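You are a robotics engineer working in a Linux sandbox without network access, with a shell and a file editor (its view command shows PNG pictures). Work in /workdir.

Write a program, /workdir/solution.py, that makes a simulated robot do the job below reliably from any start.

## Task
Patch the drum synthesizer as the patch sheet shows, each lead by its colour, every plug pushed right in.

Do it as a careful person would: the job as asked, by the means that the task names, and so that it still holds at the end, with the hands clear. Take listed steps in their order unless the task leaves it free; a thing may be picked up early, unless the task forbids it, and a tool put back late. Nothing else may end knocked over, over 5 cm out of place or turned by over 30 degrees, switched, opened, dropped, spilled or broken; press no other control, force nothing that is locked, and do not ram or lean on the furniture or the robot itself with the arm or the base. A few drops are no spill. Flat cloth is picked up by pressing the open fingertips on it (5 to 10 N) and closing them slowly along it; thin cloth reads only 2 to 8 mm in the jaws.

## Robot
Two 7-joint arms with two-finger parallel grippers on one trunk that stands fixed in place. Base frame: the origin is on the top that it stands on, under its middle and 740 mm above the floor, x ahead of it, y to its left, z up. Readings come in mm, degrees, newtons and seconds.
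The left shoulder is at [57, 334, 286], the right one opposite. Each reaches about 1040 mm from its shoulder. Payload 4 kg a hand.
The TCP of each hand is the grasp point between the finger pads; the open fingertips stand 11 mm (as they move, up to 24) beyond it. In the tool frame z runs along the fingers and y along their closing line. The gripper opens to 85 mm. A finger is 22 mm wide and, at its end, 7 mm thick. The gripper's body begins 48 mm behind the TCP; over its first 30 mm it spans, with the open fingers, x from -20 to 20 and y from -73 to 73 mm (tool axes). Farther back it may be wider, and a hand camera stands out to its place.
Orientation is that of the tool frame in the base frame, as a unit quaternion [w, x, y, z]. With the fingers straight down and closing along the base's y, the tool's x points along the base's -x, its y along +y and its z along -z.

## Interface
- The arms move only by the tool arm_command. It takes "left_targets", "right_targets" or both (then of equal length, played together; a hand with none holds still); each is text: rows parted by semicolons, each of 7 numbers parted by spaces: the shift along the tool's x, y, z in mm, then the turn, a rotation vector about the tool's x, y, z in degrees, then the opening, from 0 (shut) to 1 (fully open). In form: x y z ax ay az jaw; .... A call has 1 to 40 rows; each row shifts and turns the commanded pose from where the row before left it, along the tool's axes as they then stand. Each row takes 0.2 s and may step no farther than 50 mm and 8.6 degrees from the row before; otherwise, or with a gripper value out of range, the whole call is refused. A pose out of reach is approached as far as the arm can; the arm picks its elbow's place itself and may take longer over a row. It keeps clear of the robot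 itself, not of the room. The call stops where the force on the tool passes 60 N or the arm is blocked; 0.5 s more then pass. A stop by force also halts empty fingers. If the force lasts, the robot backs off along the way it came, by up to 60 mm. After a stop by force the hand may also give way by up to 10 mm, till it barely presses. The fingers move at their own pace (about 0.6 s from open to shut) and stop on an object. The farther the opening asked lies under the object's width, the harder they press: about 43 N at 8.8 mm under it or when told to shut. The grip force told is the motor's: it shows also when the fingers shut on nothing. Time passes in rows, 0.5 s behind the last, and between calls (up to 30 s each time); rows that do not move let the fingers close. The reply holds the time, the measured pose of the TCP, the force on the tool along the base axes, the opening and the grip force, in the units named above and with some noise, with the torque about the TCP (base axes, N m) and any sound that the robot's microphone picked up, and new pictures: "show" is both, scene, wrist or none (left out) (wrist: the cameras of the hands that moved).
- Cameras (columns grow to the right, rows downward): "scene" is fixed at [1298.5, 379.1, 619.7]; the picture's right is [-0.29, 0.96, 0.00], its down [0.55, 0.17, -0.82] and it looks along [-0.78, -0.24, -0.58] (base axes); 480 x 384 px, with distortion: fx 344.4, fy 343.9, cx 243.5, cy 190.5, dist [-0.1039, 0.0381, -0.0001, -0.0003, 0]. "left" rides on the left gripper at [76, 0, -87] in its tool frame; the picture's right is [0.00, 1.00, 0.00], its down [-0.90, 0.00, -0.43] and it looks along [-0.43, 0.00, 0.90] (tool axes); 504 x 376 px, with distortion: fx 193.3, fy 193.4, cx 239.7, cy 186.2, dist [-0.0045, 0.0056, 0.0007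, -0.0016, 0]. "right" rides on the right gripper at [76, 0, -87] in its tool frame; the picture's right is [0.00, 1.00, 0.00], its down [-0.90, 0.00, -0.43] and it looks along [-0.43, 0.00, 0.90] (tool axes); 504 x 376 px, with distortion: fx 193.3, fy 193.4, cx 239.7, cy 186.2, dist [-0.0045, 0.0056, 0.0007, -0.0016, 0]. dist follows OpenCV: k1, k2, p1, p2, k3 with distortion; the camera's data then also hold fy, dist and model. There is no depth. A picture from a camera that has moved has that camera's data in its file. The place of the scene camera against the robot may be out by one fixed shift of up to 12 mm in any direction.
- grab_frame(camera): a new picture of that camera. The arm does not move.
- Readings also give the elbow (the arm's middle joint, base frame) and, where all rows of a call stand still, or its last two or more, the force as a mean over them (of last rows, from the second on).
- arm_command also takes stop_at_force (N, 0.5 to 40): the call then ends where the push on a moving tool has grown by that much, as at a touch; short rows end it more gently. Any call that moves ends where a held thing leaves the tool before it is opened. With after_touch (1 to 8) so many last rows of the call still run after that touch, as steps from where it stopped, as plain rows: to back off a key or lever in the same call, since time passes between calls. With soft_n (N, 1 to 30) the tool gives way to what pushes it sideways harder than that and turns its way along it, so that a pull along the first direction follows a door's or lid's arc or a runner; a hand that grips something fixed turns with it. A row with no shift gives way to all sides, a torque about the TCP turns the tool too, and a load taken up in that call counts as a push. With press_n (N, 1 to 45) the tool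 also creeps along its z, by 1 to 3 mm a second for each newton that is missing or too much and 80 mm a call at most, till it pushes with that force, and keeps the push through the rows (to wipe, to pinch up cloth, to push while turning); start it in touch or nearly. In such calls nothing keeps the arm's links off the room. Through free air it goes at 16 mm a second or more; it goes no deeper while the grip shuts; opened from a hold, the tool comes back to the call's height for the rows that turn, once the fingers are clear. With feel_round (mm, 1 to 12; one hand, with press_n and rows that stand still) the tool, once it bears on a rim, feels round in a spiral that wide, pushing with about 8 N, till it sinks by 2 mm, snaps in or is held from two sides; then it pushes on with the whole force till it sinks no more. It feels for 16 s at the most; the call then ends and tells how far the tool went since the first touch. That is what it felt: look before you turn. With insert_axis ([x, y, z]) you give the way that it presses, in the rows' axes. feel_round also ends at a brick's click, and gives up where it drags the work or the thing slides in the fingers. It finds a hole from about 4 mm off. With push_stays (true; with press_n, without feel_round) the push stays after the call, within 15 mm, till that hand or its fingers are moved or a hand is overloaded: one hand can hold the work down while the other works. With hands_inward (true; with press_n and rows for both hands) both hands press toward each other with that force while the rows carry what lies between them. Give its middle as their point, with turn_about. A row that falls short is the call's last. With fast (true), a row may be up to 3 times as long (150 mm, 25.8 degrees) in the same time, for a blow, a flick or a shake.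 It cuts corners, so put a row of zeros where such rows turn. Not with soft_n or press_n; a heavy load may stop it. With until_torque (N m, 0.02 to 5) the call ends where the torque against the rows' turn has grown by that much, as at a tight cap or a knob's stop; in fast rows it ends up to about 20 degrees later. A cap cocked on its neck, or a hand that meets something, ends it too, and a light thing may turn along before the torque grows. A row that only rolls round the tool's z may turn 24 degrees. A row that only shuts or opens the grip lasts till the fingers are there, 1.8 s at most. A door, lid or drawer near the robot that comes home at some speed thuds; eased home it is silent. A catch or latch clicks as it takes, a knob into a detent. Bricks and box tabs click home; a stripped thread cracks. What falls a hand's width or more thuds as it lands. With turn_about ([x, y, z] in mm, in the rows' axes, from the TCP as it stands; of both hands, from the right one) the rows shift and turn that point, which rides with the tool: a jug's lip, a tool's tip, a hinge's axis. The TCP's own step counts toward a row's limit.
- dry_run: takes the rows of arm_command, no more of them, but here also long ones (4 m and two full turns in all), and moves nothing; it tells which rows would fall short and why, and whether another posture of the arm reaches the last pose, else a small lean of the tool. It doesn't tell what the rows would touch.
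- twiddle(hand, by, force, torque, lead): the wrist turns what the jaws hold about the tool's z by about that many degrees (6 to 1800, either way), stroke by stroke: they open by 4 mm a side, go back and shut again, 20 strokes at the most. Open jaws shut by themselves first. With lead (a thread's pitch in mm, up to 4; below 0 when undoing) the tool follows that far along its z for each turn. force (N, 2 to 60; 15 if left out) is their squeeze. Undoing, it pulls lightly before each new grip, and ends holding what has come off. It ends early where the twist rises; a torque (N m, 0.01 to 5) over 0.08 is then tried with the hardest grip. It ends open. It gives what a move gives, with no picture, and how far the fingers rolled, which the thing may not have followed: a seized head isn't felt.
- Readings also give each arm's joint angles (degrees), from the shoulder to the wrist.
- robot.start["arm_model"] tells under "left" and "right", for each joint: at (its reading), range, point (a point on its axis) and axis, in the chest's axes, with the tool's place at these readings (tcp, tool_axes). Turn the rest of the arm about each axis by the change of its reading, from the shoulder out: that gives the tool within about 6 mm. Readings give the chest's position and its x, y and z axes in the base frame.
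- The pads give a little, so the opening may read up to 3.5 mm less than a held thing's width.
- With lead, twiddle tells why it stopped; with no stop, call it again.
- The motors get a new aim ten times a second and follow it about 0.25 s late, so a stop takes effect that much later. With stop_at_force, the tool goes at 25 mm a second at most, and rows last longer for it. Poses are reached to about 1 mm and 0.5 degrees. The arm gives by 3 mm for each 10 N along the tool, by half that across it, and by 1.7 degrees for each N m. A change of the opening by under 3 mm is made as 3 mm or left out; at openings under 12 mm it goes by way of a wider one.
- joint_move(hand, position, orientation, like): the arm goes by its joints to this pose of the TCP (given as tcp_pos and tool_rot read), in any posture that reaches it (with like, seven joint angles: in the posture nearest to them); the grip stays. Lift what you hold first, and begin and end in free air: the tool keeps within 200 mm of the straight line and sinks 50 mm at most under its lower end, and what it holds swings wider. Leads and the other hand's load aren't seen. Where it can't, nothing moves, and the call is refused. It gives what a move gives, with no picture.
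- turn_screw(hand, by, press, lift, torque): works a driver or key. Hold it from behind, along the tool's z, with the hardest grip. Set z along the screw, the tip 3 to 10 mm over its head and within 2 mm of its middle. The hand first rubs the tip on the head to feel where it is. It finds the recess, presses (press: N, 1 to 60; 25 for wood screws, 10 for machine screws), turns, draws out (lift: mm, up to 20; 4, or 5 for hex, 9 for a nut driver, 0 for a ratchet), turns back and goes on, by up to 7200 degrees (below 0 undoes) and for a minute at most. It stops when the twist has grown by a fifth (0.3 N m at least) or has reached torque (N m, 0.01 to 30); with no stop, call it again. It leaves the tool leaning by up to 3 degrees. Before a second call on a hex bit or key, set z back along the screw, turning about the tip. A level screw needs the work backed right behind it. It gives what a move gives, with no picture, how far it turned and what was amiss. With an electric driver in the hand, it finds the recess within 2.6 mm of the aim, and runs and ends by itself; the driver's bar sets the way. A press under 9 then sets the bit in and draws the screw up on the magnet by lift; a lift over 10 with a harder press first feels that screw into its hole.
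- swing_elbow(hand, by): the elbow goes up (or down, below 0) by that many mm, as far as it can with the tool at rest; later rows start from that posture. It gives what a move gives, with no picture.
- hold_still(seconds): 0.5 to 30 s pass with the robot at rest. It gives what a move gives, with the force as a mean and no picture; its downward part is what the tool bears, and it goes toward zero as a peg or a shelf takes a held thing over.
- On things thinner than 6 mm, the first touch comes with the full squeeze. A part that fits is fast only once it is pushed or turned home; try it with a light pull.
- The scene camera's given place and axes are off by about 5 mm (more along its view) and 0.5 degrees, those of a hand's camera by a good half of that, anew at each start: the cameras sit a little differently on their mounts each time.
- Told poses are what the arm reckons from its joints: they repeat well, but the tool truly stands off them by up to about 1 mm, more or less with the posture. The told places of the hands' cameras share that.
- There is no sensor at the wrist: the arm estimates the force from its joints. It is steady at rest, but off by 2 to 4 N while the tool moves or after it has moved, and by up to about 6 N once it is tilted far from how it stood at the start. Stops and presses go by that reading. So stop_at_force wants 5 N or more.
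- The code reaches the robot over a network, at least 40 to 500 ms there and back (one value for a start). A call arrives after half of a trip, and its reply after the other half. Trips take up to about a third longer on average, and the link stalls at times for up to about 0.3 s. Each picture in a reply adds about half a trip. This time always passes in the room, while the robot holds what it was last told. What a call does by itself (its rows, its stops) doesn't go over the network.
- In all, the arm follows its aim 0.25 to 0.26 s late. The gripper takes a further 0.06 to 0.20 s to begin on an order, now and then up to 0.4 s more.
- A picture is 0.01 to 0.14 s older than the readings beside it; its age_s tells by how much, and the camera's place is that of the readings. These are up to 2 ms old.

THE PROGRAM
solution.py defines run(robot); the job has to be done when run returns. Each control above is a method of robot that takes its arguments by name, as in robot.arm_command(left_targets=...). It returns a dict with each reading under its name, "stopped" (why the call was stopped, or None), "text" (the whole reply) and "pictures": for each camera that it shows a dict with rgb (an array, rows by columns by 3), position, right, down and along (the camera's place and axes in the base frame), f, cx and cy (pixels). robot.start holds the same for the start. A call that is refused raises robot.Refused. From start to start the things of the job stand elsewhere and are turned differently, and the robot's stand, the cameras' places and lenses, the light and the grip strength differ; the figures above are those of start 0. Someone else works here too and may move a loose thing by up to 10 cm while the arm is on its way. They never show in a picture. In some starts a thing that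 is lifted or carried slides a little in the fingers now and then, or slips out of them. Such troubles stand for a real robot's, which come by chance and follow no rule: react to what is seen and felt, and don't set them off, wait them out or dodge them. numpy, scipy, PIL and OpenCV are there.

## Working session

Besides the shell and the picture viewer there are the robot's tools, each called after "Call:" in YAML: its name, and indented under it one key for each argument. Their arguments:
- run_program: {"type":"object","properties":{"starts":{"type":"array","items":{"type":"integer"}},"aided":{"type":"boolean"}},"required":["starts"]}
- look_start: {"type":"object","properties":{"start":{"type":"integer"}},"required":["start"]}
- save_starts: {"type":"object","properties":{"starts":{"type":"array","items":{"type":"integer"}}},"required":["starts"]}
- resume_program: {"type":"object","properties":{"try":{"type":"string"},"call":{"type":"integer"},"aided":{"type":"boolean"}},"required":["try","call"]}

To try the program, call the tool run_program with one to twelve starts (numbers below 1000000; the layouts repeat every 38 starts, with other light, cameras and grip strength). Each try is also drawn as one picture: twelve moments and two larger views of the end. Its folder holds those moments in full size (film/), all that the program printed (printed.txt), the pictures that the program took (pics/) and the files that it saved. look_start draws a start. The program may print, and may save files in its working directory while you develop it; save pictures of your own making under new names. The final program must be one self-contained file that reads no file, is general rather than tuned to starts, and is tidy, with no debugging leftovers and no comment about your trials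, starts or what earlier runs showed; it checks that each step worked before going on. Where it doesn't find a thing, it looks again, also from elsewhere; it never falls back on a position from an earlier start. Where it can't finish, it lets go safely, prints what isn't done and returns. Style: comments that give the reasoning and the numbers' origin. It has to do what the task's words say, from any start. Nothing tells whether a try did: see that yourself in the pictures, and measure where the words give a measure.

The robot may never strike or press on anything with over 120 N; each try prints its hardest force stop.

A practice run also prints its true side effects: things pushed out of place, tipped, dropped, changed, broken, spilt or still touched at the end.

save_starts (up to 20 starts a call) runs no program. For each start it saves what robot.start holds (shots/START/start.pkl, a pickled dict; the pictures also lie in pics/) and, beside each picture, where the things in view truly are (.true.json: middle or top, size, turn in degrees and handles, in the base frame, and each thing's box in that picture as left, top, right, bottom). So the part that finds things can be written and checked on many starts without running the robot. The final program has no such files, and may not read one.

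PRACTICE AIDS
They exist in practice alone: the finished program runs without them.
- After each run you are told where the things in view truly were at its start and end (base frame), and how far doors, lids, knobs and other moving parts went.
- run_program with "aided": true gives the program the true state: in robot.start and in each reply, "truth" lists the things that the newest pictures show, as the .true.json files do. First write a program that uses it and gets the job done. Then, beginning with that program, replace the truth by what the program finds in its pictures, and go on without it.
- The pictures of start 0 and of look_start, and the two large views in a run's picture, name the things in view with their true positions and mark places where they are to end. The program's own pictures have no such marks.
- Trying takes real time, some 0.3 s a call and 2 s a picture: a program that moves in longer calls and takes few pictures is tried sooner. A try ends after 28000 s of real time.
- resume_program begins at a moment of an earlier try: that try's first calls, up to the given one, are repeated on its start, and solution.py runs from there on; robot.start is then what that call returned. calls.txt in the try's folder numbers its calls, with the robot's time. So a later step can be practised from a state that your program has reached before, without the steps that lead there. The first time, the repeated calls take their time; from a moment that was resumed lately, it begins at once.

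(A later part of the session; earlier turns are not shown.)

```bash
cd /workdir && cat src/60_job.py
```

```text
# ---------------------------------------------------------------------------
# The job
# ---------------------------------------------------------------------------

TRAVEL_Z = 230.0                    # the fingertips pass over the loops of finished leads
CARRY_Z = 190.0                     # lower, so that the lead's other plug is dragged less
LOOK_OPENING = 50.0
TOUCH = 9.0                         # N; the force reading is off by up to 4 N while moving
PUSH = 40.0                         # N; plugs go home under at most 45 N


class Job:
    """The arm nearer to the synthesizer does the work. The other one holds its
    camera beside the panel, to see from the side how a plug sits in the fingers."""

    def __init__(self, robot):
        self.robot = robot
        readings = dict(robot.start)
        self.hand, self.watcher = (Arm(robot, name, readings) for name in ('left', 'right'))
        self.room = self.post = None
        self.patch = {}
        self.holding = None

    @property
    def panel(self):
        return self.room.panel

    @property
    def front(self):
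        return self.panel.yaw - 90

    # ----- getting about -----

    def route(self, goal, height):
        """A clear way up, across and down that the arm can follow, or None."""
        here, goal = self.hand.pose, self.hand.unwound(goal)
        for z in (height, height + 70, height + 140, height + 210):
            path = [here.at_height(max(z, here.p[2])), goal.at_height(max(z, goal.p[2])), goal]
            if self.room.clearance(trace(path, 30, 10), round(self.hand.opening)) > 0:
                return path if self.hand.reaches(*path) else None
        return None

    def travel(self, goal, height=TRAVEL_Z):
        path = self.route(goal, height)
        if path is None:
            raise Trouble('no clear way within reach')
        self.hand.go(*path)

    def look_from(self, u, v, z, yaw, pitch):
        """A picture with the camera at this place over the panel's plane."""
        self.hand.opening = FULL_OPENING
        self.travel(Pose.placing(CAMERA, self.panel.place(u, v, z), yaw, pitch), 0)
        return self.hand.picture()

    # ----- the survey -----

    def scene(self):
        view = View('scene', self.robot.grab_frame(camera='scene')['pictures']['scene'])
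        view.hide(self.hand.parts() + self.watcher.parts())
        return view

    def find_panel(self, view):
        """Finds the synthesizer roughly, and brings both arms to it."""
        _, panel = search_panel(view, (500, 0), 600, range(0, 360, 4), 4)
        if panel is None:
            raise Trouble('the synthesizer is not in view')
        self.room = Room(panel)
        self.hand, self.watcher = sorted((self.hand, self.watcher),
                                         key=lambda arm: np.linalg.norm(arm.shoulder - panel.middle))
        # The watcher stands as far round toward the panel's front as it reaches.
        home = yaw_of(self.watcher.shoulder - panel.middle)
        sign = np.sign(wrap(self.front - home))
        for swing, distance in ((75, 290), (65, 310), (55, 330), (40, 330)):
            bearing = home + sign * swing
            self.post = Pose.placing(CAMERA, panel.middle * (1, 1, 0) + heading(bearing) * distance + UP * 240,
                                     bearing + sign * 155, 70)
            if self.watcher.unfold(self.rest):
                break
        else:
            raise Trouble('no place beside the synthesizer is within reach')
        if not self.hand.unfold(Pose.placing(CAMERA, panel.place(50, 60, 400), self.front - 90, 15)):
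            raise Trouble('the synthesizer is out of reach')

    @property
    def rest(self):
        """Where the watcher waits, out of the way of the hand and the cords."""
        return self.post.moved(UP * 70 - heading(self.post.yaw) * 120)

    def calibrate(self):
        """Fixes the panel's pose and both cameras' mounts from views at several angles."""
        views = [self.look_from(84, 60, 290, self.front - 90, 15)]
        score, panel = search_panel(views[0], self.panel.middle, 60, self.panel.yaw + np.arange(-8, 8.1), 2)
        if score < 0.4:
            raise Trouble('the synthesizer is not where it seemed to be')
        self.room = Room(panel)
        self.watcher.opening = FULL_OPENING
        self.watcher.go(self.post)
        views.append(self.watcher.picture())
        self.watcher.go(self.rest)
        views.append(self.look_from(-50, 60, 230, self.front - 90, -20))
        views.append(self.look_from(84, 40, 270, self.front, 20))
        arms = self.hand, self.watcher
        for reach in (8, 3.5):
            panel, mounts, miss = adjust(panel, views, [arm.name for arm in arms], reach)
        if miss > 0.6:
            raise Trouble('the pictures of the panel do not agree')
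        self.room = Room(panel)
        for arm in arms:
            arm.mount = mounts[arm.name]
            arm.gains = arm.gains * white_balance([view for view in views if view.name == arm.name], panel)
        note('panel', score, panel.origin, panel.yaw, mounts, miss)

    def read_sheet(self):
        looks = [functools.partial(self.look_from, u, 0, z, self.front, -25) for u, z in ((-170, 340), (-220, 380))]
        for look in (looks[0], self.scene, looks[1], self.scene):
            try:
                view = look()
                score, sheet = search_sheet(view, self.panel)
                if score > 0.5:
                    self.room.sheet, self.patch = sheet, read_patch(view, sheet)
                    return
            except Trouble as trouble:
                note('sheet', trouble)
                continue
        raise Trouble('the patch sheet could not be read')

    def survey(self):
        view = View('scene', self.robot.start['pictures']['scene'])
        for attempt in range(3):
            for arm in (self.hand, self.watcher):
                # Even after the 50 mm that a move by the joints may sink, this is above the sheet.
                arm.call(arm.rows_along([arm.pose.at_height(max(arm.p[2], 380 + 40 * attempt))]))
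            try:
                self.find_panel(self.scene() if attempt else view)
                self.calibrate()
                return self.read_sheet()
            except Trouble as trouble:
                note('survey', trouble)
                if attempt == 2:
                    raise

    # ----- finding plugs -----

    def plugs_in(self, view, colour):
        """The loose plugs of a colour; on the panel only if there is none beside it."""
        room = self.room
        view.hide([room.sheet.corners] + [room.block(((u - 9, v - 9, PANEL_Z), (u + 9, v + 9, PANEL_Z + 38)))
                                          for u, v in (JACK_PITCH * jack for jack in room.seated)])
        beside = copy.copy(view)
        beside.seen = view.seen.copy()
        beside.hide([room.block(CASE)])
        return search_plugs(beside, colour, room.ground)

    def overlook(self, u, v):
        """A picture from above a place. A far place needs a hand that leans back more."""
        for pitch in (20, 35, 50):
            try:
                return self.look_from(u, v - pitch - 25, 280, self.front, pitch)
            except Trouble:
                continue
        return None

    def take_stock(self):
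        """Notes where the leads lie, from a picture on each side of the synthesizer."""
        for place in ((-200, 110), (330, 0)):
            view = self.overlook(*place)
            for colour in self.patch if view else ():
                if len(self.room.lying.get(colour, ())) < 2:
                    self.room.lying[colour] = self.plugs_in(view, colour)[:2]
        note('stock', {c: [self.panel.local(p.middle)[:2].round().tolist() for p in P] for c, P in self.room.lying.items()})

    def find(self, colour):
        """A new picture with the loose plugs of a lead, looking first where they last were."""
        last = [self.panel.local(plug.middle)[:2] for plug in self.room.lying.get(colour, ())]
        middle = np.mean(last, 0) if last else DRAWING_MIDDLE
        places = [(-170, 110), (330, 20), (84, 70), (-170, -30), (330, -130), (300, 150), (84, 190), (-330, 110)]
        places.sort(key=lambda place: np.linalg.norm(place - middle))
        for place in ([np.clip(middle, (-230, -130), (340, 150))] if last else []) + places:
            view = self.overlook(*place)
            plugs = self.plugs_in(view, colour) if view else []
            if plugs:
                self.room.lying[colour] = plugs[:len(self.open_jacks(colour))]
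                return view
        self.room.lying[colour] = []
        raise Trouble(f'no loose {colour} plug is in sight')

    def open_jacks(self, colour):
        return [jack for jack in self.patch[colour] if jack not in self.room.seated]

    # ----- taking and laying down -----

    def grounded(self, plug):
        """The plug, raised if a fit has put it into the ground."""
        ends = np.array([plug.middle + plug.axis * BARREL / 2, plug.middle - plug.axis * BARREL / 2])
        floor = self.room.ground(plug.middle) + RADIUS
        if ends[:, 2].max() < floor + 3:
            return Plug(np.r_[plug.middle[:2], floor], unit(plug.axis * (1, 1, 0)))
        return Plug(np.r_[plug.middle[:2], max(plug.middle[2], floor)], plug.axis)

    def fits(self, grasp, plug):
        """Whether the hand can come straight down onto a plug, and turn it into line."""
        pose = grasp.pose(plug)
        above = pose.moved(UP * 60)
        return (self.room.clearance(trace([above, pose], 15), GRIP_OPENING, plug) > 0
                and self.room.clearance([above], LOOK_OPENING, plug) > 0)

    def yaws_for(self, held, jack):
        """The turns of the hand in which it can seat a plug, best first."""
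        place = self.panel.jack(jack)
        # Across the watcher's line of sight, and leaning toward the robot.
        bearing, outward = yaw_of(self.post.p - place), self.hand.outward(place)
        best = max((bearing - 75, bearing + 75), key=lambda yaw: abs(wrap(yaw - outward)))
        poses = [upright(held, place - UP * (PIN + 3), best + swing) for swing in range(-45, 61, 15)]
        poses = [pose for pose in poses if self.room.clearance([pose], GRIP_OPENING) > -4]
        poses.sort(key=lambda pose: abs(pose.yaw - best) - 3 * self.room.cord_clearance(pose))
        return [pose.yaw for pose in poses]

    def direct_grasps(self, plug, jack):
        """The grasps from which a plug can go into its jack, best first."""
        grasps = [Grasp(lean, skew, False) for lean in (63, 58, 53, 48) for skew in (0, 10, -10, 20, -20, 28, -28)]
        grasps.sort(key=lambda grasp: abs(grasp.skew) - 1.5 * grasp.lean)
        return (grasp for grasp in grasps if self.fits(grasp, plug) and self.yaws_for(grasp.held(), jack))

    def staging_grasps(self, plug):
        grasps = [Grasp(lean, skew, flipped) for lean in (0, 20, 40) for flipped in (False, True)
                  for skew in (0, 15, -15, 28, -28)]
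        grasps.sort(key=lambda grasp: abs(grasp.skew) + abs(grasp.lean - 20) / 4)
        return (grasp for grasp in grasps if self.fits(grasp, plug))

    def first_in_reach(self, grasps, plug):
        """The first grasp that the arm reaches with a few degrees to spare, and the way there."""
        for grasp in itertools.islice(grasps, 12):
            pose = grasp.pose(plug)
            path = self.route(pose.moved(UP * 60), TRAVEL_Z)
            if path and self.hand.reaches(*path, pose._replace(yaw=pose.yaw - 6), pose._replace(yaw=pose.yaw + 6)):
                return grasp, path
        return None

    def take(self, colour, plug, overview, grasp, path):
        """Goes over a plug, looks again, and takes it up; gives the plug in the tool frame."""
        hand = self.hand
        hand.opening = LOOK_OPENING
        hand.go(*path)
        seen, evidence = fit_plug([overview, hand.picture()], colour, plug, level_frame(plug), (3, 3, 3, 4, 6))
        note('take', colour, self.panel.local(seen.middle), seen.axis * 100, evidence.sum(1), grasp)
        if not convincing(evidence[1]):
            raise Trouble('the plug is no longer where it was')
        plug = self.grounded(seen)
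        pose = grasp.pose(plug)
        if self.room.clearance([pose], GRIP_OPENING, plug) < -2:
            raise Trouble('there is no room for the hand')
        hand.opening = GRIP_OPENING
        hand.go(pose.moved(UP * 45), pose.moved(UP * 24), step=20)
        self.lower(pose)
        hand.set_fingers(0)
        note('  grip', hand.width, hand.reading('finger_force'), hand.p - pose.p, hand.force)
        self.holding = colour
        if abs(hand.width - 2 * RADIUS) > 2.5:
            raise Trouble('the fingers did not close on the barrel')
        hand.go(hand.pose.moved(UP * 70), step=25)
        self.check_grip()
        self.room.lying[colour] = [other for other in self.room.lying[colour]
                                   if np.linalg.norm(other.middle - plug.middle) > 15]
        return grasp.held()

    def lower(self, pose):
        """Comes down by feel; ending a cord's thickness short will do."""
        why = self.hand.call(self.hand.rows_along([pose], step=5) + [STILL], stop_at_force=TOUCH)
        if np.linalg.norm(self.hand.p - pose.p) > 5:
            raise Trouble(why or 'the hand did not get down')

    def check_grip(self):
        if abs(self.hand.width - 2 * RADIUS) > 2.5:
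            raise Trouble('the plug has left the fingers')

    def let_go(self, opening=GRIP_OPENING, rise=60):
        """Opens and rises by feel, in case a cord has caught on a finger."""
        hand = self.hand
        hand.set_fingers(opening)
        self.holding = None
        why = hand.call(hand.rows_along([hand.pose.moved(UP * rise)], step=5), stop_at_force=TOUCH)
        if why:
            note('  rise', why)

    def restage(self, colour, grasp, jack):
        """Lays the held plug down near by, where it can be taken the right way."""
        panel, here = self.panel, self.hand.pose
        places = [(u, v) for u in (-125, -165, -205, 290, 330) for v in (130, 90, 50, 10)]
        spots = [Plug(panel.place(u, v, 0), heading(self.front + swing)) for u, v in places
                 for swing in (0, 25 * np.sign(u))]
        spots = [self.grounded(spot) for spot in spots]
        anchors = [panel.jack(done) for done in self.patch[colour] if done in self.room.seated]
        # A seated lead reaches 300 mm over the ground without being pulled straight.
        spots = [spot for spot in spots if all(np.linalg.norm(spot.tail - anchor) < 300 for anchor in anchors)]
        spots.sort(key=lambda spot: np.linalg.norm((spot.middle - here.p)[:2]))
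        level = grasp._replace(skew=0)
        for spot in spots:
            if (self.room.gap(np.linspace(spot.tip, spot.tail, 8)) > 25 and self.fits(level, spot)
                    and self.fits(Grasp(58, 0, False), spot)):
                pose = level.pose(spot)
                path = self.route(pose.moved(UP * 25), 100 if self.same_side(spot.middle, here.p) else CARRY_Z)
                if path:
                    note('  restage', panel.local(spot.middle), yaw_of(spot.axis))
                    self.hand.go(*path)
                    self.lower(pose)
                    self.let_go()
                    self.room.lying[colour].append(spot)
                    return
        raise Trouble('there is no free place to lay the plug')

    def same_side(self, a, b):
        u = self.panel.local(np.array([a, b]))[:, 0]
        return (u < CASE[0][0] - 40).all() or (u > CASE[1][0] + 40).all()

    # ----- plugging in -----

    def measure(self, colour, held):
        """The held plug in the tool frame, from both cameras, each set right by the jacks."""
        hand = self.hand
        views = [hand.picture(), self.watcher.picture()]
        for view, arm in zip(views, (hand, self.watcher)):
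            register(view, self.panel, arm.mount)
        guess = held.in_base(hand.p, hand.R)
        closing = hand.R[:, 1]
        frame = np.array([guess.axis, closing, np.cross(guess.axis, closing)])
        plug, evidence = fit_plug(views, colour, guess, frame, (3, 0.7, 2, 0.7, 4))
        note('  held', frame @ (plug.middle - guess.middle), np.degrees(frame[1:] @ plug.axis), (evidence * 100).round())
        return plug.in_tool(hand.p, hand.R)

    def insert(self, colour, jack, held):
        hand, place = self.hand, self.panel.jack(jack)
        for yaw in self.yaws_for(held, jack):
            path = self.route(upright(held, place + UP * 35, yaw), CARRY_Z)
            if path and hand.reaches(*path, upright(held, place - UP * 45, yaw)._replace(pitch=path[-1].pitch - 5)):
                break
        else:
            raise Trouble('the jack is out of reach')
        hand.go(*path, step=30)
        self.check_grip()
        self.watcher.go(self.post)
        held = self.measure(colour, held)
        self.watcher.go(self.rest)
        pose = upright(held, place + UP * 5, yaw)
        hand.go(pose, step=15)
        hand.go(pose)
        note('  entry', jack, yaw, pose.pitch, held.in_base(hand.p, hand.R).tip - place, hand.force)
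        why = hand.call([STILL] * 2, press_n=PUSH, feel_round=4, insert_axis=(-UP @ hand.R).tolist())
        note('  push', held.in_base(hand.p, hand.R).tip - place, turn_between(pose.R, hand.R), hand.force, hand.heard, why)
        snapped = 'snap' in hand.heard
        self.let_go(rise=40)
        view = hand.picture()
        if snapped:
            self.room.seated[jack] = colour
        else:
            raise Trouble('the plug did not snap in')

    def plug_one(self, colour):
        """Brings one plug of a lead a step nearer to its jack."""
        overview = self.find(colour)
        plugs = [self.grounded(plug) for plug in self.room.lying[colour]]
        # The nearer plug goes first, to the nearer jack, so that the other is dragged least.
        plugs.sort(key=lambda plug: np.linalg.norm(plug.middle - self.panel.middle))
        jack = min(self.open_jacks(colour), key=lambda jack: np.linalg.norm(self.panel.jack(jack) - plugs[0].middle))
        note('plugs', colour, [(self.panel.local(p.middle).round(), round(wrap(yaw_of(p.axis) - self.front))) for p in plugs])
        self.hand.opening = LOOK_OPENING
        for plug in plugs:
            plan = self.first_in_reach(self.direct_grasps(plug, jack), plug)
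            if plan:
                return self.insert(colour, jack, self.take(colour, plug, overview, *plan))
        for plug in plugs:
            plan = self.first_in_reach(self.staging_grasps(plug), plug)
            if plan:
                self.take(colour, plug, overview, *plan)
                return self.restage(colour, plan[0], jack)
        raise Trouble(f'no {colour} plug can be taken')

    def recover(self):
        if self.holding:
            self.let_go()
        self.hand.call(self.hand.rows_along([self.hand.pose.at_height(max(self.hand.p[2], TRAVEL_Z))]))

    def work(self):
        self.survey()
        self.take_stock()
        failures = dict.fromkeys(self.patch, 0)

        def order(colour):
            plugs = self.room.lying.get(colour) or [Plug(self.panel.place(1000, 0), UP)]
            u = self.panel.local(plugs[0].middle)[0]
            return failures[colour], len(self.open_jacks(colour)), u > 0, abs(u)

        for _ in range(30):
            todo = [colour for colour in self.patch if self.open_jacks(colour) and failures[colour] < 2]
            if not todo:
                break
            colour = min(todo, key=order)
            try:
                self.plug_one(colour)
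            except Trouble as trouble:
                note('TROUBLE', colour, trouble)
                failures[colour] += 1
                self.recover()
        self.recover()


def run(robot):
    job = Job(robot)
    job.work()
    print(len(job.room.seated), 'seated')
```

```bash
cd /workdir && cat runs/009_start0/notes.txt | cut -c1-260 && ls runs/009_start0 runs/009_start0/film && cat dev/pics.py dev/calls.py dev/lg.py
```

```text
#16 panel 0.62 [496.4 123.6  61. ] 46.96 {'left': ([ 0.1,  0.1, -1.5, -0.2,  0.1,  0.4]), 'right': ([-1.5, -2. ,  0.7, -0.1, -0.1, -0.1])} 0.12
#19 sheet a part of the sheet is hidden
#20 sheet the dots on the sheet do not pair up
#29 stock {'red': [[269.0, -134.0], [287.0, -191.0]], 'white': [[390.0, 64.0], [415.0, 9.0]], 'yellow': [[-276.0, 145.0], [-238.0, 99.0]], 'blue': [[-87.0, 99.0], [-125.0, 145.0]], 'green': [[-162.0, 99.0], [-200.0, 145.0]], 'purple': [[-351.0, 145.0], [-313.0
#32 plugs blue [(([-87.,  99.,  18.]), -1), (([-125.,  145.,   18.]), 1)]
#36 take blue [-87.2  99.5  16.9] [ 74.7 -65.6 -10.5] [2.5 2.4] Grasp(lean=63, skew=20, flipped=False)
#39   grip 13.70 42.7 [ 0.4  0.4 -0.1] [-0.6  1.2  0.8]
#46   held [ 0.5  0.1 -0.4] [-0.4  1.4] [[  0.  19.  25.  -1.  13.  18. -26.  40.]  [-17. -20.  26.  -7.  12.  25. -53.  36.]]
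#49   entry (1, 2) -131.18 -25.58 [-0.4  0.2  5.1] [ 0.8  0.9 -0.8]
#50   push [  5.8   5.6 -33.7] [-0.3 -9.8 -0.9] [0.7 0.8 0.4] heard: snap stopped in row 2 (left hand): it sank and bears again, or is held from two sides; the commanded pose is now the measured one
#56 plugs blue [(([-120.,  153.,   18.]), -43)]
#60 take blue [-119.5  153.7   15.2] [  8.7 -96.7 -24.1] [2.7 2.5] Grasp(lean=53, skew=28, flipped=False)
#63   grip 14.00 43.0 [-0.1 -0.   0.2] [ 0.3 -0.5  0.2]
#70   held [ 0.2  0.2 -0.1] [-0.3  4.6] [[  0.  20.  29.  -1.   9.  21.  -6.  40.]  [-14. -18.  26. -10.  -7.  24. -55.  40.]]
#73   entry (2, 0) -137.53 -32.36 [0.4 0.1 4.9] [-1.1  0.3 -0.2]
#74   push [  8.1   7.  -31.9] [-0.6 -9.8 -0.8] [-0.9  2.8  1. ] heard: snap stopped in row 2 (left hand): it sank and bears again, or is held from two sides; the commanded pose is now the measured one
#80 plugs green [(([-163.,   99.,   18.]), 1), (([-201.,  145.,   18.]), 2)]
#84 take green [-162.8   99.1   17. ] [ 74.5 -65.8 -10.6] [2.  2.1] Grasp(lean=58, skew=0, flipped=False)
#87   grip 14.00 42.8 [ 0.  -0.1 -0.1] [-1.  -1.4  1.1]
#94   held [-0.4  0.8 -0.6] [0.7 1.1] [[  0.  33.  27.  -2.  17.  20.  19.  40.]  [-16. -17.  27.  -3.  22.  29. -47.  38.]]
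#97   entry (2, 1) -140.90 -30.92 [0.  0.9 4.4] [-0.6 -0.2 -0.7]
#98   push [  5.6   5.6 -33.7] [-0.9 -9.6 -0.9] [-0.8  0.6  0.6] heard: snap stopped in row 2 (left hand): it sank and bears again, or is held from two sides; the commanded pose is now the measured one
#104 plugs green [(([-104.,   72.,   18.]), -58)]
#108 take green [-106.1   72.3   21.4] [-16.4 -96.8 -19.2] [2.  2.1] Grasp(lean=20, skew=0, flipped=False)
#111   grip 13.70 42.4 [ 0.4  0.6 -0.5] [0.3 0.1 1. ]
#113   restage [-125.   90.   18.] -43.04
#120 plugs green [(([-125.,   86.,   18.]), -49)]
#124 take green [-125.2   85.7   14.7] [ -9.4 -96.4 -24.8] [2.2 2.1] Grasp(lean=48, skew=20, flipped=False)
#127   grip 14.00 43.0 [0.4 0.2 0.1] [-2.2  0.6  0.1]
#134   held [-0.7  0.5 -0.1] [-0.2  3.1] [[ -0.  36.  18.   0.   2.  18.  12.  40.]  [-17. -13.  10. -15.  -9.  14. -60.  39.]]
#137   entry (3, 1) -151.25 -38.88 [-0.2  0.2  5.5] [-0.9  0.8  1.5]
#138   push [  5.8   2.3 -28.8] [-0.2  0.9 -1.1] [-0.8 -0.1  2.4]  stopped in row 2 (left hand): it sank and bears again, or is held from two sides; the commanded pose is now the measured one
#141 TROUBLE green the plug did not snap in
#145 plugs yellow [(([-238.,   99.,   18.]), -1), (([-275.,  145.,   18.]), -3)]
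#149 take yellow [-237.9   99.8   15.4] [ 73.1 -67.8   7.1] [2.9 2.9] Grasp(lean=58, skew=0, flipped=False)
#152   grip 14.00 42.7 [-0.1  0.4 -0.2] [-1.5 -0.3  1.4]
#159   held [-0.4  0.5  0.5] [-0.1 -1.3] [[  0.  54.  15.  -1.  43.  38.  40.  40.]  [-17.  -4.  20.   5.  47.  18. -38.  36.]]
#162   entry (1, 1) -128.73 -33.28 [0.4 0.4 5.8] [-0.9  1.1 -0.6]
#163   push [  4.4   6.  -33.3] [-0.8 -8.4 -1.2] [-1.2  1.3  1. ] heard: snap stopped in row 2 (left hand): it sank and bears again, or is held from two sides; the commanded pose is now the measured one
#169 plugs yellow [(([-124.,   57.,   18.]), -65)]
#173 take yellow [-127.1   58.4   22.5] [-32.1 -93.3 -16.3] [2.6 3. ] Grasp(lean=20, skew=0, flipped=False)
#176   grip 14.00 43.1 [ 0.3 -0.1  0.3] [-0.4 -0.2 -0.1]
#178   restage [-125.   90.   18.] -43.04
#185 plugs yellow [(([-119.,   91.,   18.]), -28)]
#189 take yellow [-118.3   91.    16.9] [ 33.4 -92.2 -19.6] [2.8 2.9] Grasp(lean=58, skew=20, flipped=False)
#192   grip 13.70 42.9 [ 0.5 -0.2 -0. ] [-1.9 -0.1 -0.2]
#199   held [-0.5  0.9 -2.2] [-0.7  8.5] [[  0.  53.  25.   6.  39.  21.  38.  40.]  [-13. -20.  29.   3.  47.  32. -35.  29.]]
#202   entry (3, 0) -146.83 -23.52 [-0.2 -0.4  4.7] [-0.8 -0.6  0.5]
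#203   push [  2.5   1.4 -30.5] [-1.  -3.9 -0.1] [-0.1  1.   1.8] heard: snap stopped in row 2 (left hand): it sank and bears again, or is held from two sides; the commanded pose is now the measured one
#209 plugs purple [(([-313.,   99.,   18.]), -1), (([-351.,  145.,   18.]), -4)]
#213 take purple [-312.9   99.1   17.2] [ 71.5 -69.7  -5.8] [2.2 1.9] Grasp(lean=63, skew=0, flipped=False)
#216   grip 14.00 42.5 [ 0.5 -0.4  0.1] [-2.3 -0.6  1. ]
#223   held [-0.7  0.3  0.7] [-0.8  0.6] [[  0.  43.  25.   0.   9.  19.  14.  40.]  [-18. -16.   7.  -7.  20.  20. -50.  40.]]
#226   entry (2, 2) -145.58 -26.41 [0.2 0.6 5.8] [-1.   0.9  0.2]
#227   push [  3.6   1.  -30.6] [ 0.1 -3.4 -0.8] [0.1 0.2 1.7] heard: snap stopped in row 2 (left hand): it sank and bears again, or is held from two sides; the commanded pose is now the measured one
#233 plugs purple [(([-106.,   53.,   18.]), -73)]
#237 take purple [-111.7   55.4   26.7] [-44.7 -86.5 -22.9] [1.8 2. ] Grasp(lean=20, skew=0, flipped=False)
#240   grip 13.70 42.6 [ 0.1 -0.2 -0.5] [-0.4  2.1  1.1]
#242   restage [-125.   90.   18.] -43.04
#249 plugs purple [(([-114.,   74.,   18.]), -67)]
#253 take purple [-113.8   72.    22.4] [-30.5 -93.9 -16. ] [1.7 1.8] Grasp(lean=20, skew=0, flipped=False)
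#256   grip 14.00 42.7 [ 0.1  0.4 -0.1] [-0.6 -0.2  0.4]
#258   restage [-125.   90.   18.] -43.04
#265 plugs purple [(([-113.,   70.,   18.]), -72)]
#269 take purple [-112.    69.    21.4] [-38.4 -91.2 -14.3] [1.8 2. ] Grasp(lean=20, skew=0, flipped=False)
#272   grip 13.70 43.1 [ 0.6 -0.4 -0.4] [-1.   0.9  0.2]
#274   restage [-125.   90.   18.] -43.04
#281 plugs purple [(([-115.,   73.,   18.]), -67)]
#285 take purple [-112.9   70.7   22.8] [-28.9 -91.3 -28.7] [1.8 2. ] Grasp(lean=20, skew=0, flipped=False)
#288   grip 14.00 43.0 [-0.4  0.2  0.5] [-0.6  0.4  0.8]
#290   restage [-125.   90.   18.] -43.04
#297 plugs purple [(([-114.,   75.,   18.]), -69)]
#301 take purple [-113.2   73.    23.4] [-35.2 -93.3  -7.7] [1.6 1.8] Grasp(lean=20, skew=0, flipped=False)
#304   grip 14.00 43.1 [ 0.3  1.2 -0.1] [-0.7 -0.2  0.5]
#306   restage [-125.   90.   18.] -43.04
#313 plugs purple [(([-125.,   87.,   18.]), -47)]
#317 take purple [-125.7   87.    15.2] [  2.7 -97.3 -23. ] [2.2 2.1] Grasp(lean=48, skew=20, flipped=False)
#320   grip 13.70 42.7 [-0.1 -0.2 -0.1] [-0.7 -0.5  1.3]
#327   held [-2.5  0.6 -2. ] [-0.2  5.9] [[  0.  39.  32.  -0.   0.  19.  -7.  40.]  [-18. -14.  20. -14. -11.  32. -60.  39.]]
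#330   entry (3, 3) -164.72 -36.08 [-0.7  0.3  5.6] [-0.1  0.7 -0.3]
#331   push [  4.1   0.3 -28.5] [-0.2 -0.6 -1.4] [-2.2  1.2  3.6]  stopped in row 2 (left hand): it sank and bears again, or is held from two sides; the commanded pose is now the measured one
#334 TROUBLE purple the plug did not snap in
#338 plugs red [(([ 270., -132.,    7.]), 21), (([ 288., -190.,    7.]), 22)]
#342 take red [ 270.  -131.8    3.4] [ 92.  -38.8  -6.2] [1.8 1.9] Grasp(lean=63, skew=0, flipped=False)
#345   grip 14.00 42.8 [0.2 0.2 0.3] [-1.4 -0.2  0.3]
#352   held [-1.5  0.6 -0. ] [-0.1  0.6] [[  0.  37.  35.  -1.  35.  16.  21.  40.]  [-17.  -6.  26.  17.  47.  23. -21.  33.]]
#355   entry (1, 0) -142.04 -26.43 [-0.2 -0.8  5. ] [-0.8  0.6  0. ]
#356   push [  3.4   2.7 -33.2] [-0.2 -5.5 -0.5] [ 3.7  0.5 -4.4] heard: snap stopped in row 2 (left hand): the force on the tool passed its limit at 60 N (the readings are from after the stop); the commanded pose is now the measured one
#362 plugs red [(([ 303., -139.,    7.]), 114)]
#366 take red [ 303.4 -138.6    4.2] [32.1 94.7  0.5] [2.3 2.6] Grasp(lean=63, skew=-10, flipped=False)
#369   grip 14.00 43.2 [ 0.2 -0.9  1.4] [-0.5  1.1 -0.8]
#376   held [ 1.9 -0.1  1.2] [ 0.6 -1.1] [[  0.  48.  27.   0.   6.  18.  35.  40.]  [-17. -19.  37.  14.  37.  14. -35.  39.]]
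#379   entry (0, 0) -115.92 -28.12 [-0.   0.2  5.3] [-0.6  1.3  0.6]
#380   push [  3.3   6.6 -34.4] [-0.7 -8.9 -0.7] [-1.5  0.1  1.5] heard: snap stopped in row 2 (left hand): it sank and bears again, or is held from two sides; the commanded pose is now the measured one
#386 plugs white [(([389.,  64.,   7.]), 16), (([415.,  10.,   7.]), 15)]
#390 take white [388.4  63.    9.2] [ 90.1 -42.  -10.7] [ 2.9 -0.7] Grasp(lean=63, skew=0, flipped=False)
#390 TROUBLE white the plug is no longer where it was
#394 plugs green [(([302.,  75.,   7.]), -96)]
#418 TROUBLE green no green plug can be taken
#428 plugs purple [(([285., -19.,   7.]), 149)]
#437 take purple [284.1 -22.    4.7] [-39.8  91.4   8. ] [ 1.4 -1.1] Grasp(lean=20, skew=0, flipped=True)
#437 TROUBLE purple the plug is no longer where it was
#441 plugs white [(([407.,  71.,   7.]), 22), (([420.,  24.,   7.]), 5)]
#445 take white [419.4  23.4  10.1] [ 78.3 -62.   -4. ] [3.1 2.7] Grasp(lean=63, skew=0, flipped=False)
#448   grip 14.00 43.2 [-0.3  0.4 -0.1] [-1.9 -0.4  0.7]
#455   held [1.4 0.2 3.9] [-0.  -4.2] [[  0.  47.  28.  -0. -12.  17. -49.  40.]  [-19.  -7.  16.  14.   7.  30. -45.  35.]]
#458   entry (2, 3) -137.38 -31.19 [0.9 0.  4.6] [-2.1  0.5  0.6]
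#459   push [ -3.5  -7.4 -52.3] [-1.9 -0.7 -3.4] [0.8 2.7 7.3]  None
#462 TROUBLE white the plug did not snap in
8 seated
runs/009_start0:
calls.txt
film
film.png
log.pkl
notes.txt
pics
printed.txt
solution.py

runs/009_start0/film:
00_0s.png
01_37s.png
02_64s.png
03_91s.png
04_127s.png
05_165s.png
06_231s.png
07_286s.png
08_358s.png
09_446s.png
10_550s.png
11_658s.png
import sys;sys.path.insert(0,'/workdir/dev')
from lg import load
import cv2,numpy as np
# pics.py run first last [cols scale] : montage of pictures by call number; or run list a,b,c
run=sys.argv[1];L=load('/workdir/runs/'+run)
if ',' in sys.argv[2]: idx=[int(x) for x in sys.argv[2].split(',') if x];rest=sys.argv[3:]
else: idx=range(int(sys.argv[2]),min(len(L),int(sys.argv[3])+1));rest=sys.argv[4:]
cols,sc=(int(rest[0]),float(rest[1])) if rest else (4,0.95);ims=[]
for i in idx:
    n,k,r=L[i]
    for name,p in r.get('pictures',{}).items():
        c=np.zeros((384,504,3),np.uint8);im=p['rgb'][:,:,::-1];c[:im.shape[0],:im.shape[1]]=im
        c=cv2.resize(c,None,fx=sc,fy=sc,interpolation=cv2.INTER_CUBIC);cv2.putText(c,f'{i} {name}',(5,18),0,0.55,(0,255,255),2);ims.append(c)
while len(ims)%cols: ims.append(ims[0]*0)
cv2.imwrite('/workdir/v/a.png',np.vstack([np.hstack(ims[i:i+cols]) for i in range(0,len(ims),cols)]))
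import sys;sys.path.insert(0,'/workdir/dev')
from lg import load
import numpy as np
np.set_printoptions(precision=0,suppress=True)
L=load('/workdir/runs/'+sys.argv[1])
for i in range(int(sys.argv[2]),min(len(L),int(sys.argv[3])+1)):
    n,k,r=L[i]
    if n=='dry_run':
        if 'short' in r['text']: print(i,'dry',r['text'][28:130])
        continue
    if n=='grab_frame': print(i,'pic',k['camera']);continue
    if 'refused' in r: print(i,n,r);continue
    h='right' if 'right_targets' in k or k.get('hand')=='right' else 'left'
    print(i,n[:5],h,k.get(h+'_targets','').count(';')+1,r['time'],np.array(r[h+'_tcp_pos']),'F',np.array(r[h+'_force']),r[h+'_gripper_width'],np.array(r[h+'_joint angles']) if len(sys.argv)>4 else '',(r['stopped'] or '')[:90],[l[:100] for l in r['text'].splitlines() if l.startswith('heard') or 'reach' in l or 'went' in l] or '')
import pickle
def load(path):
    out=[];f=open(path if path.endswith('.pkl') else path+'/log.pkl','rb')
    while True:
        try: out.append(pickle.load(f))
        except EOFError: break
    return out
```

View /workdir/start0/pics/000_scene.png

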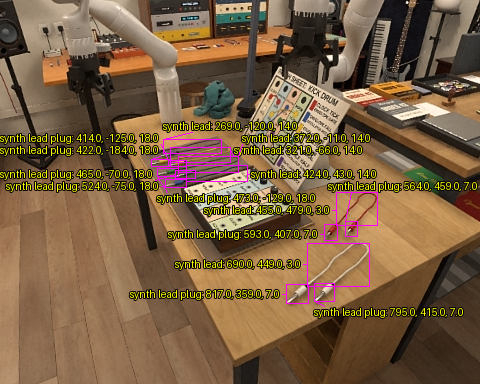

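View /workdir/runs/009_start0/film.png

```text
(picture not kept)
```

```bash
cd /workdir && python dev/pics.py 009_start0 53,56,77,80,101,104,141,145,166,169,206,209,230,233,334,338,359,362,374,375,383,386,394 4 0.95 && python dev/calls.py 009_start0 362 394
```

```text
362 pic left
365 arm_c left 21 545.6 [593. 423.  81.] F [-1.  1.  0.] 50.4   
366 pic left
367 arm_c left 4 547.2 [594. 424.  45.] F [-2.  0.  0.] 26.3   
368 arm_c left 6 549.0 [593. 423.  23.] F [-2.  1. -0.] 26.3   
369 arm_c left 1 550.1 [593. 423.  23.] F [-0.  1. -1.] 14.0   
370 arm_c left 4 551.5 [592. 423.  93.] F [-2.  0. -2.] 14.0   
373 arm_c left 31 558.5 [490. 111. 160.] F [-2.  1.  1.] 13.7   
374 arm_c right 4 560.0 [713. -64. 138.] F [ 1.  0. -2.] 85.3   
375 pic left
376 pic right
377 arm_c right 4 562.6 [ 717. -184.  208.] F [ 1. -1. -1.] 85.3   
378 arm_c left 3 563.8 [490. 108. 130.] F [-0.  2.  0.] 13.7   
379 arm_c left 2 564.7 [490. 109. 131.] F [-1.  1.  1.] 13.7   
380 arm_c left 2 570.7 [489. 106.  88.] F [-2.  0.  2.] 13.7  stopped in row 2 (left hand): it sank and bears again, or is held from two sides; the comm ['the left tool went since the first touch: [-1.0, -2.2, -24.3]', 'heard: snap']
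381 arm_c left 1 571.6 [489. 107.  87.] F [-1.  1.  0.] 25.6   
382 arm_c left 8 573.8 [489. 106. 127.] F [-0.  1. -2.] 25.6   
383 pic left
385 arm_c left 14 577.3 [690. 406. 169.] F [-8. -4. -6.] 85.3   
386 pic left
389 arm_c left 13 581.8 [794. 374.  86.] F [-2. -0.  4.] 50.4   
390 pic left
391 arm_c left 3 583.3 [790. 378. 221.] F [-9.  4. -8.] 50.4   
393 arm_c left 10 587.2 [550. 200. 178.] F [ 4. 13. -6.] 83.9   
394 pic left
```

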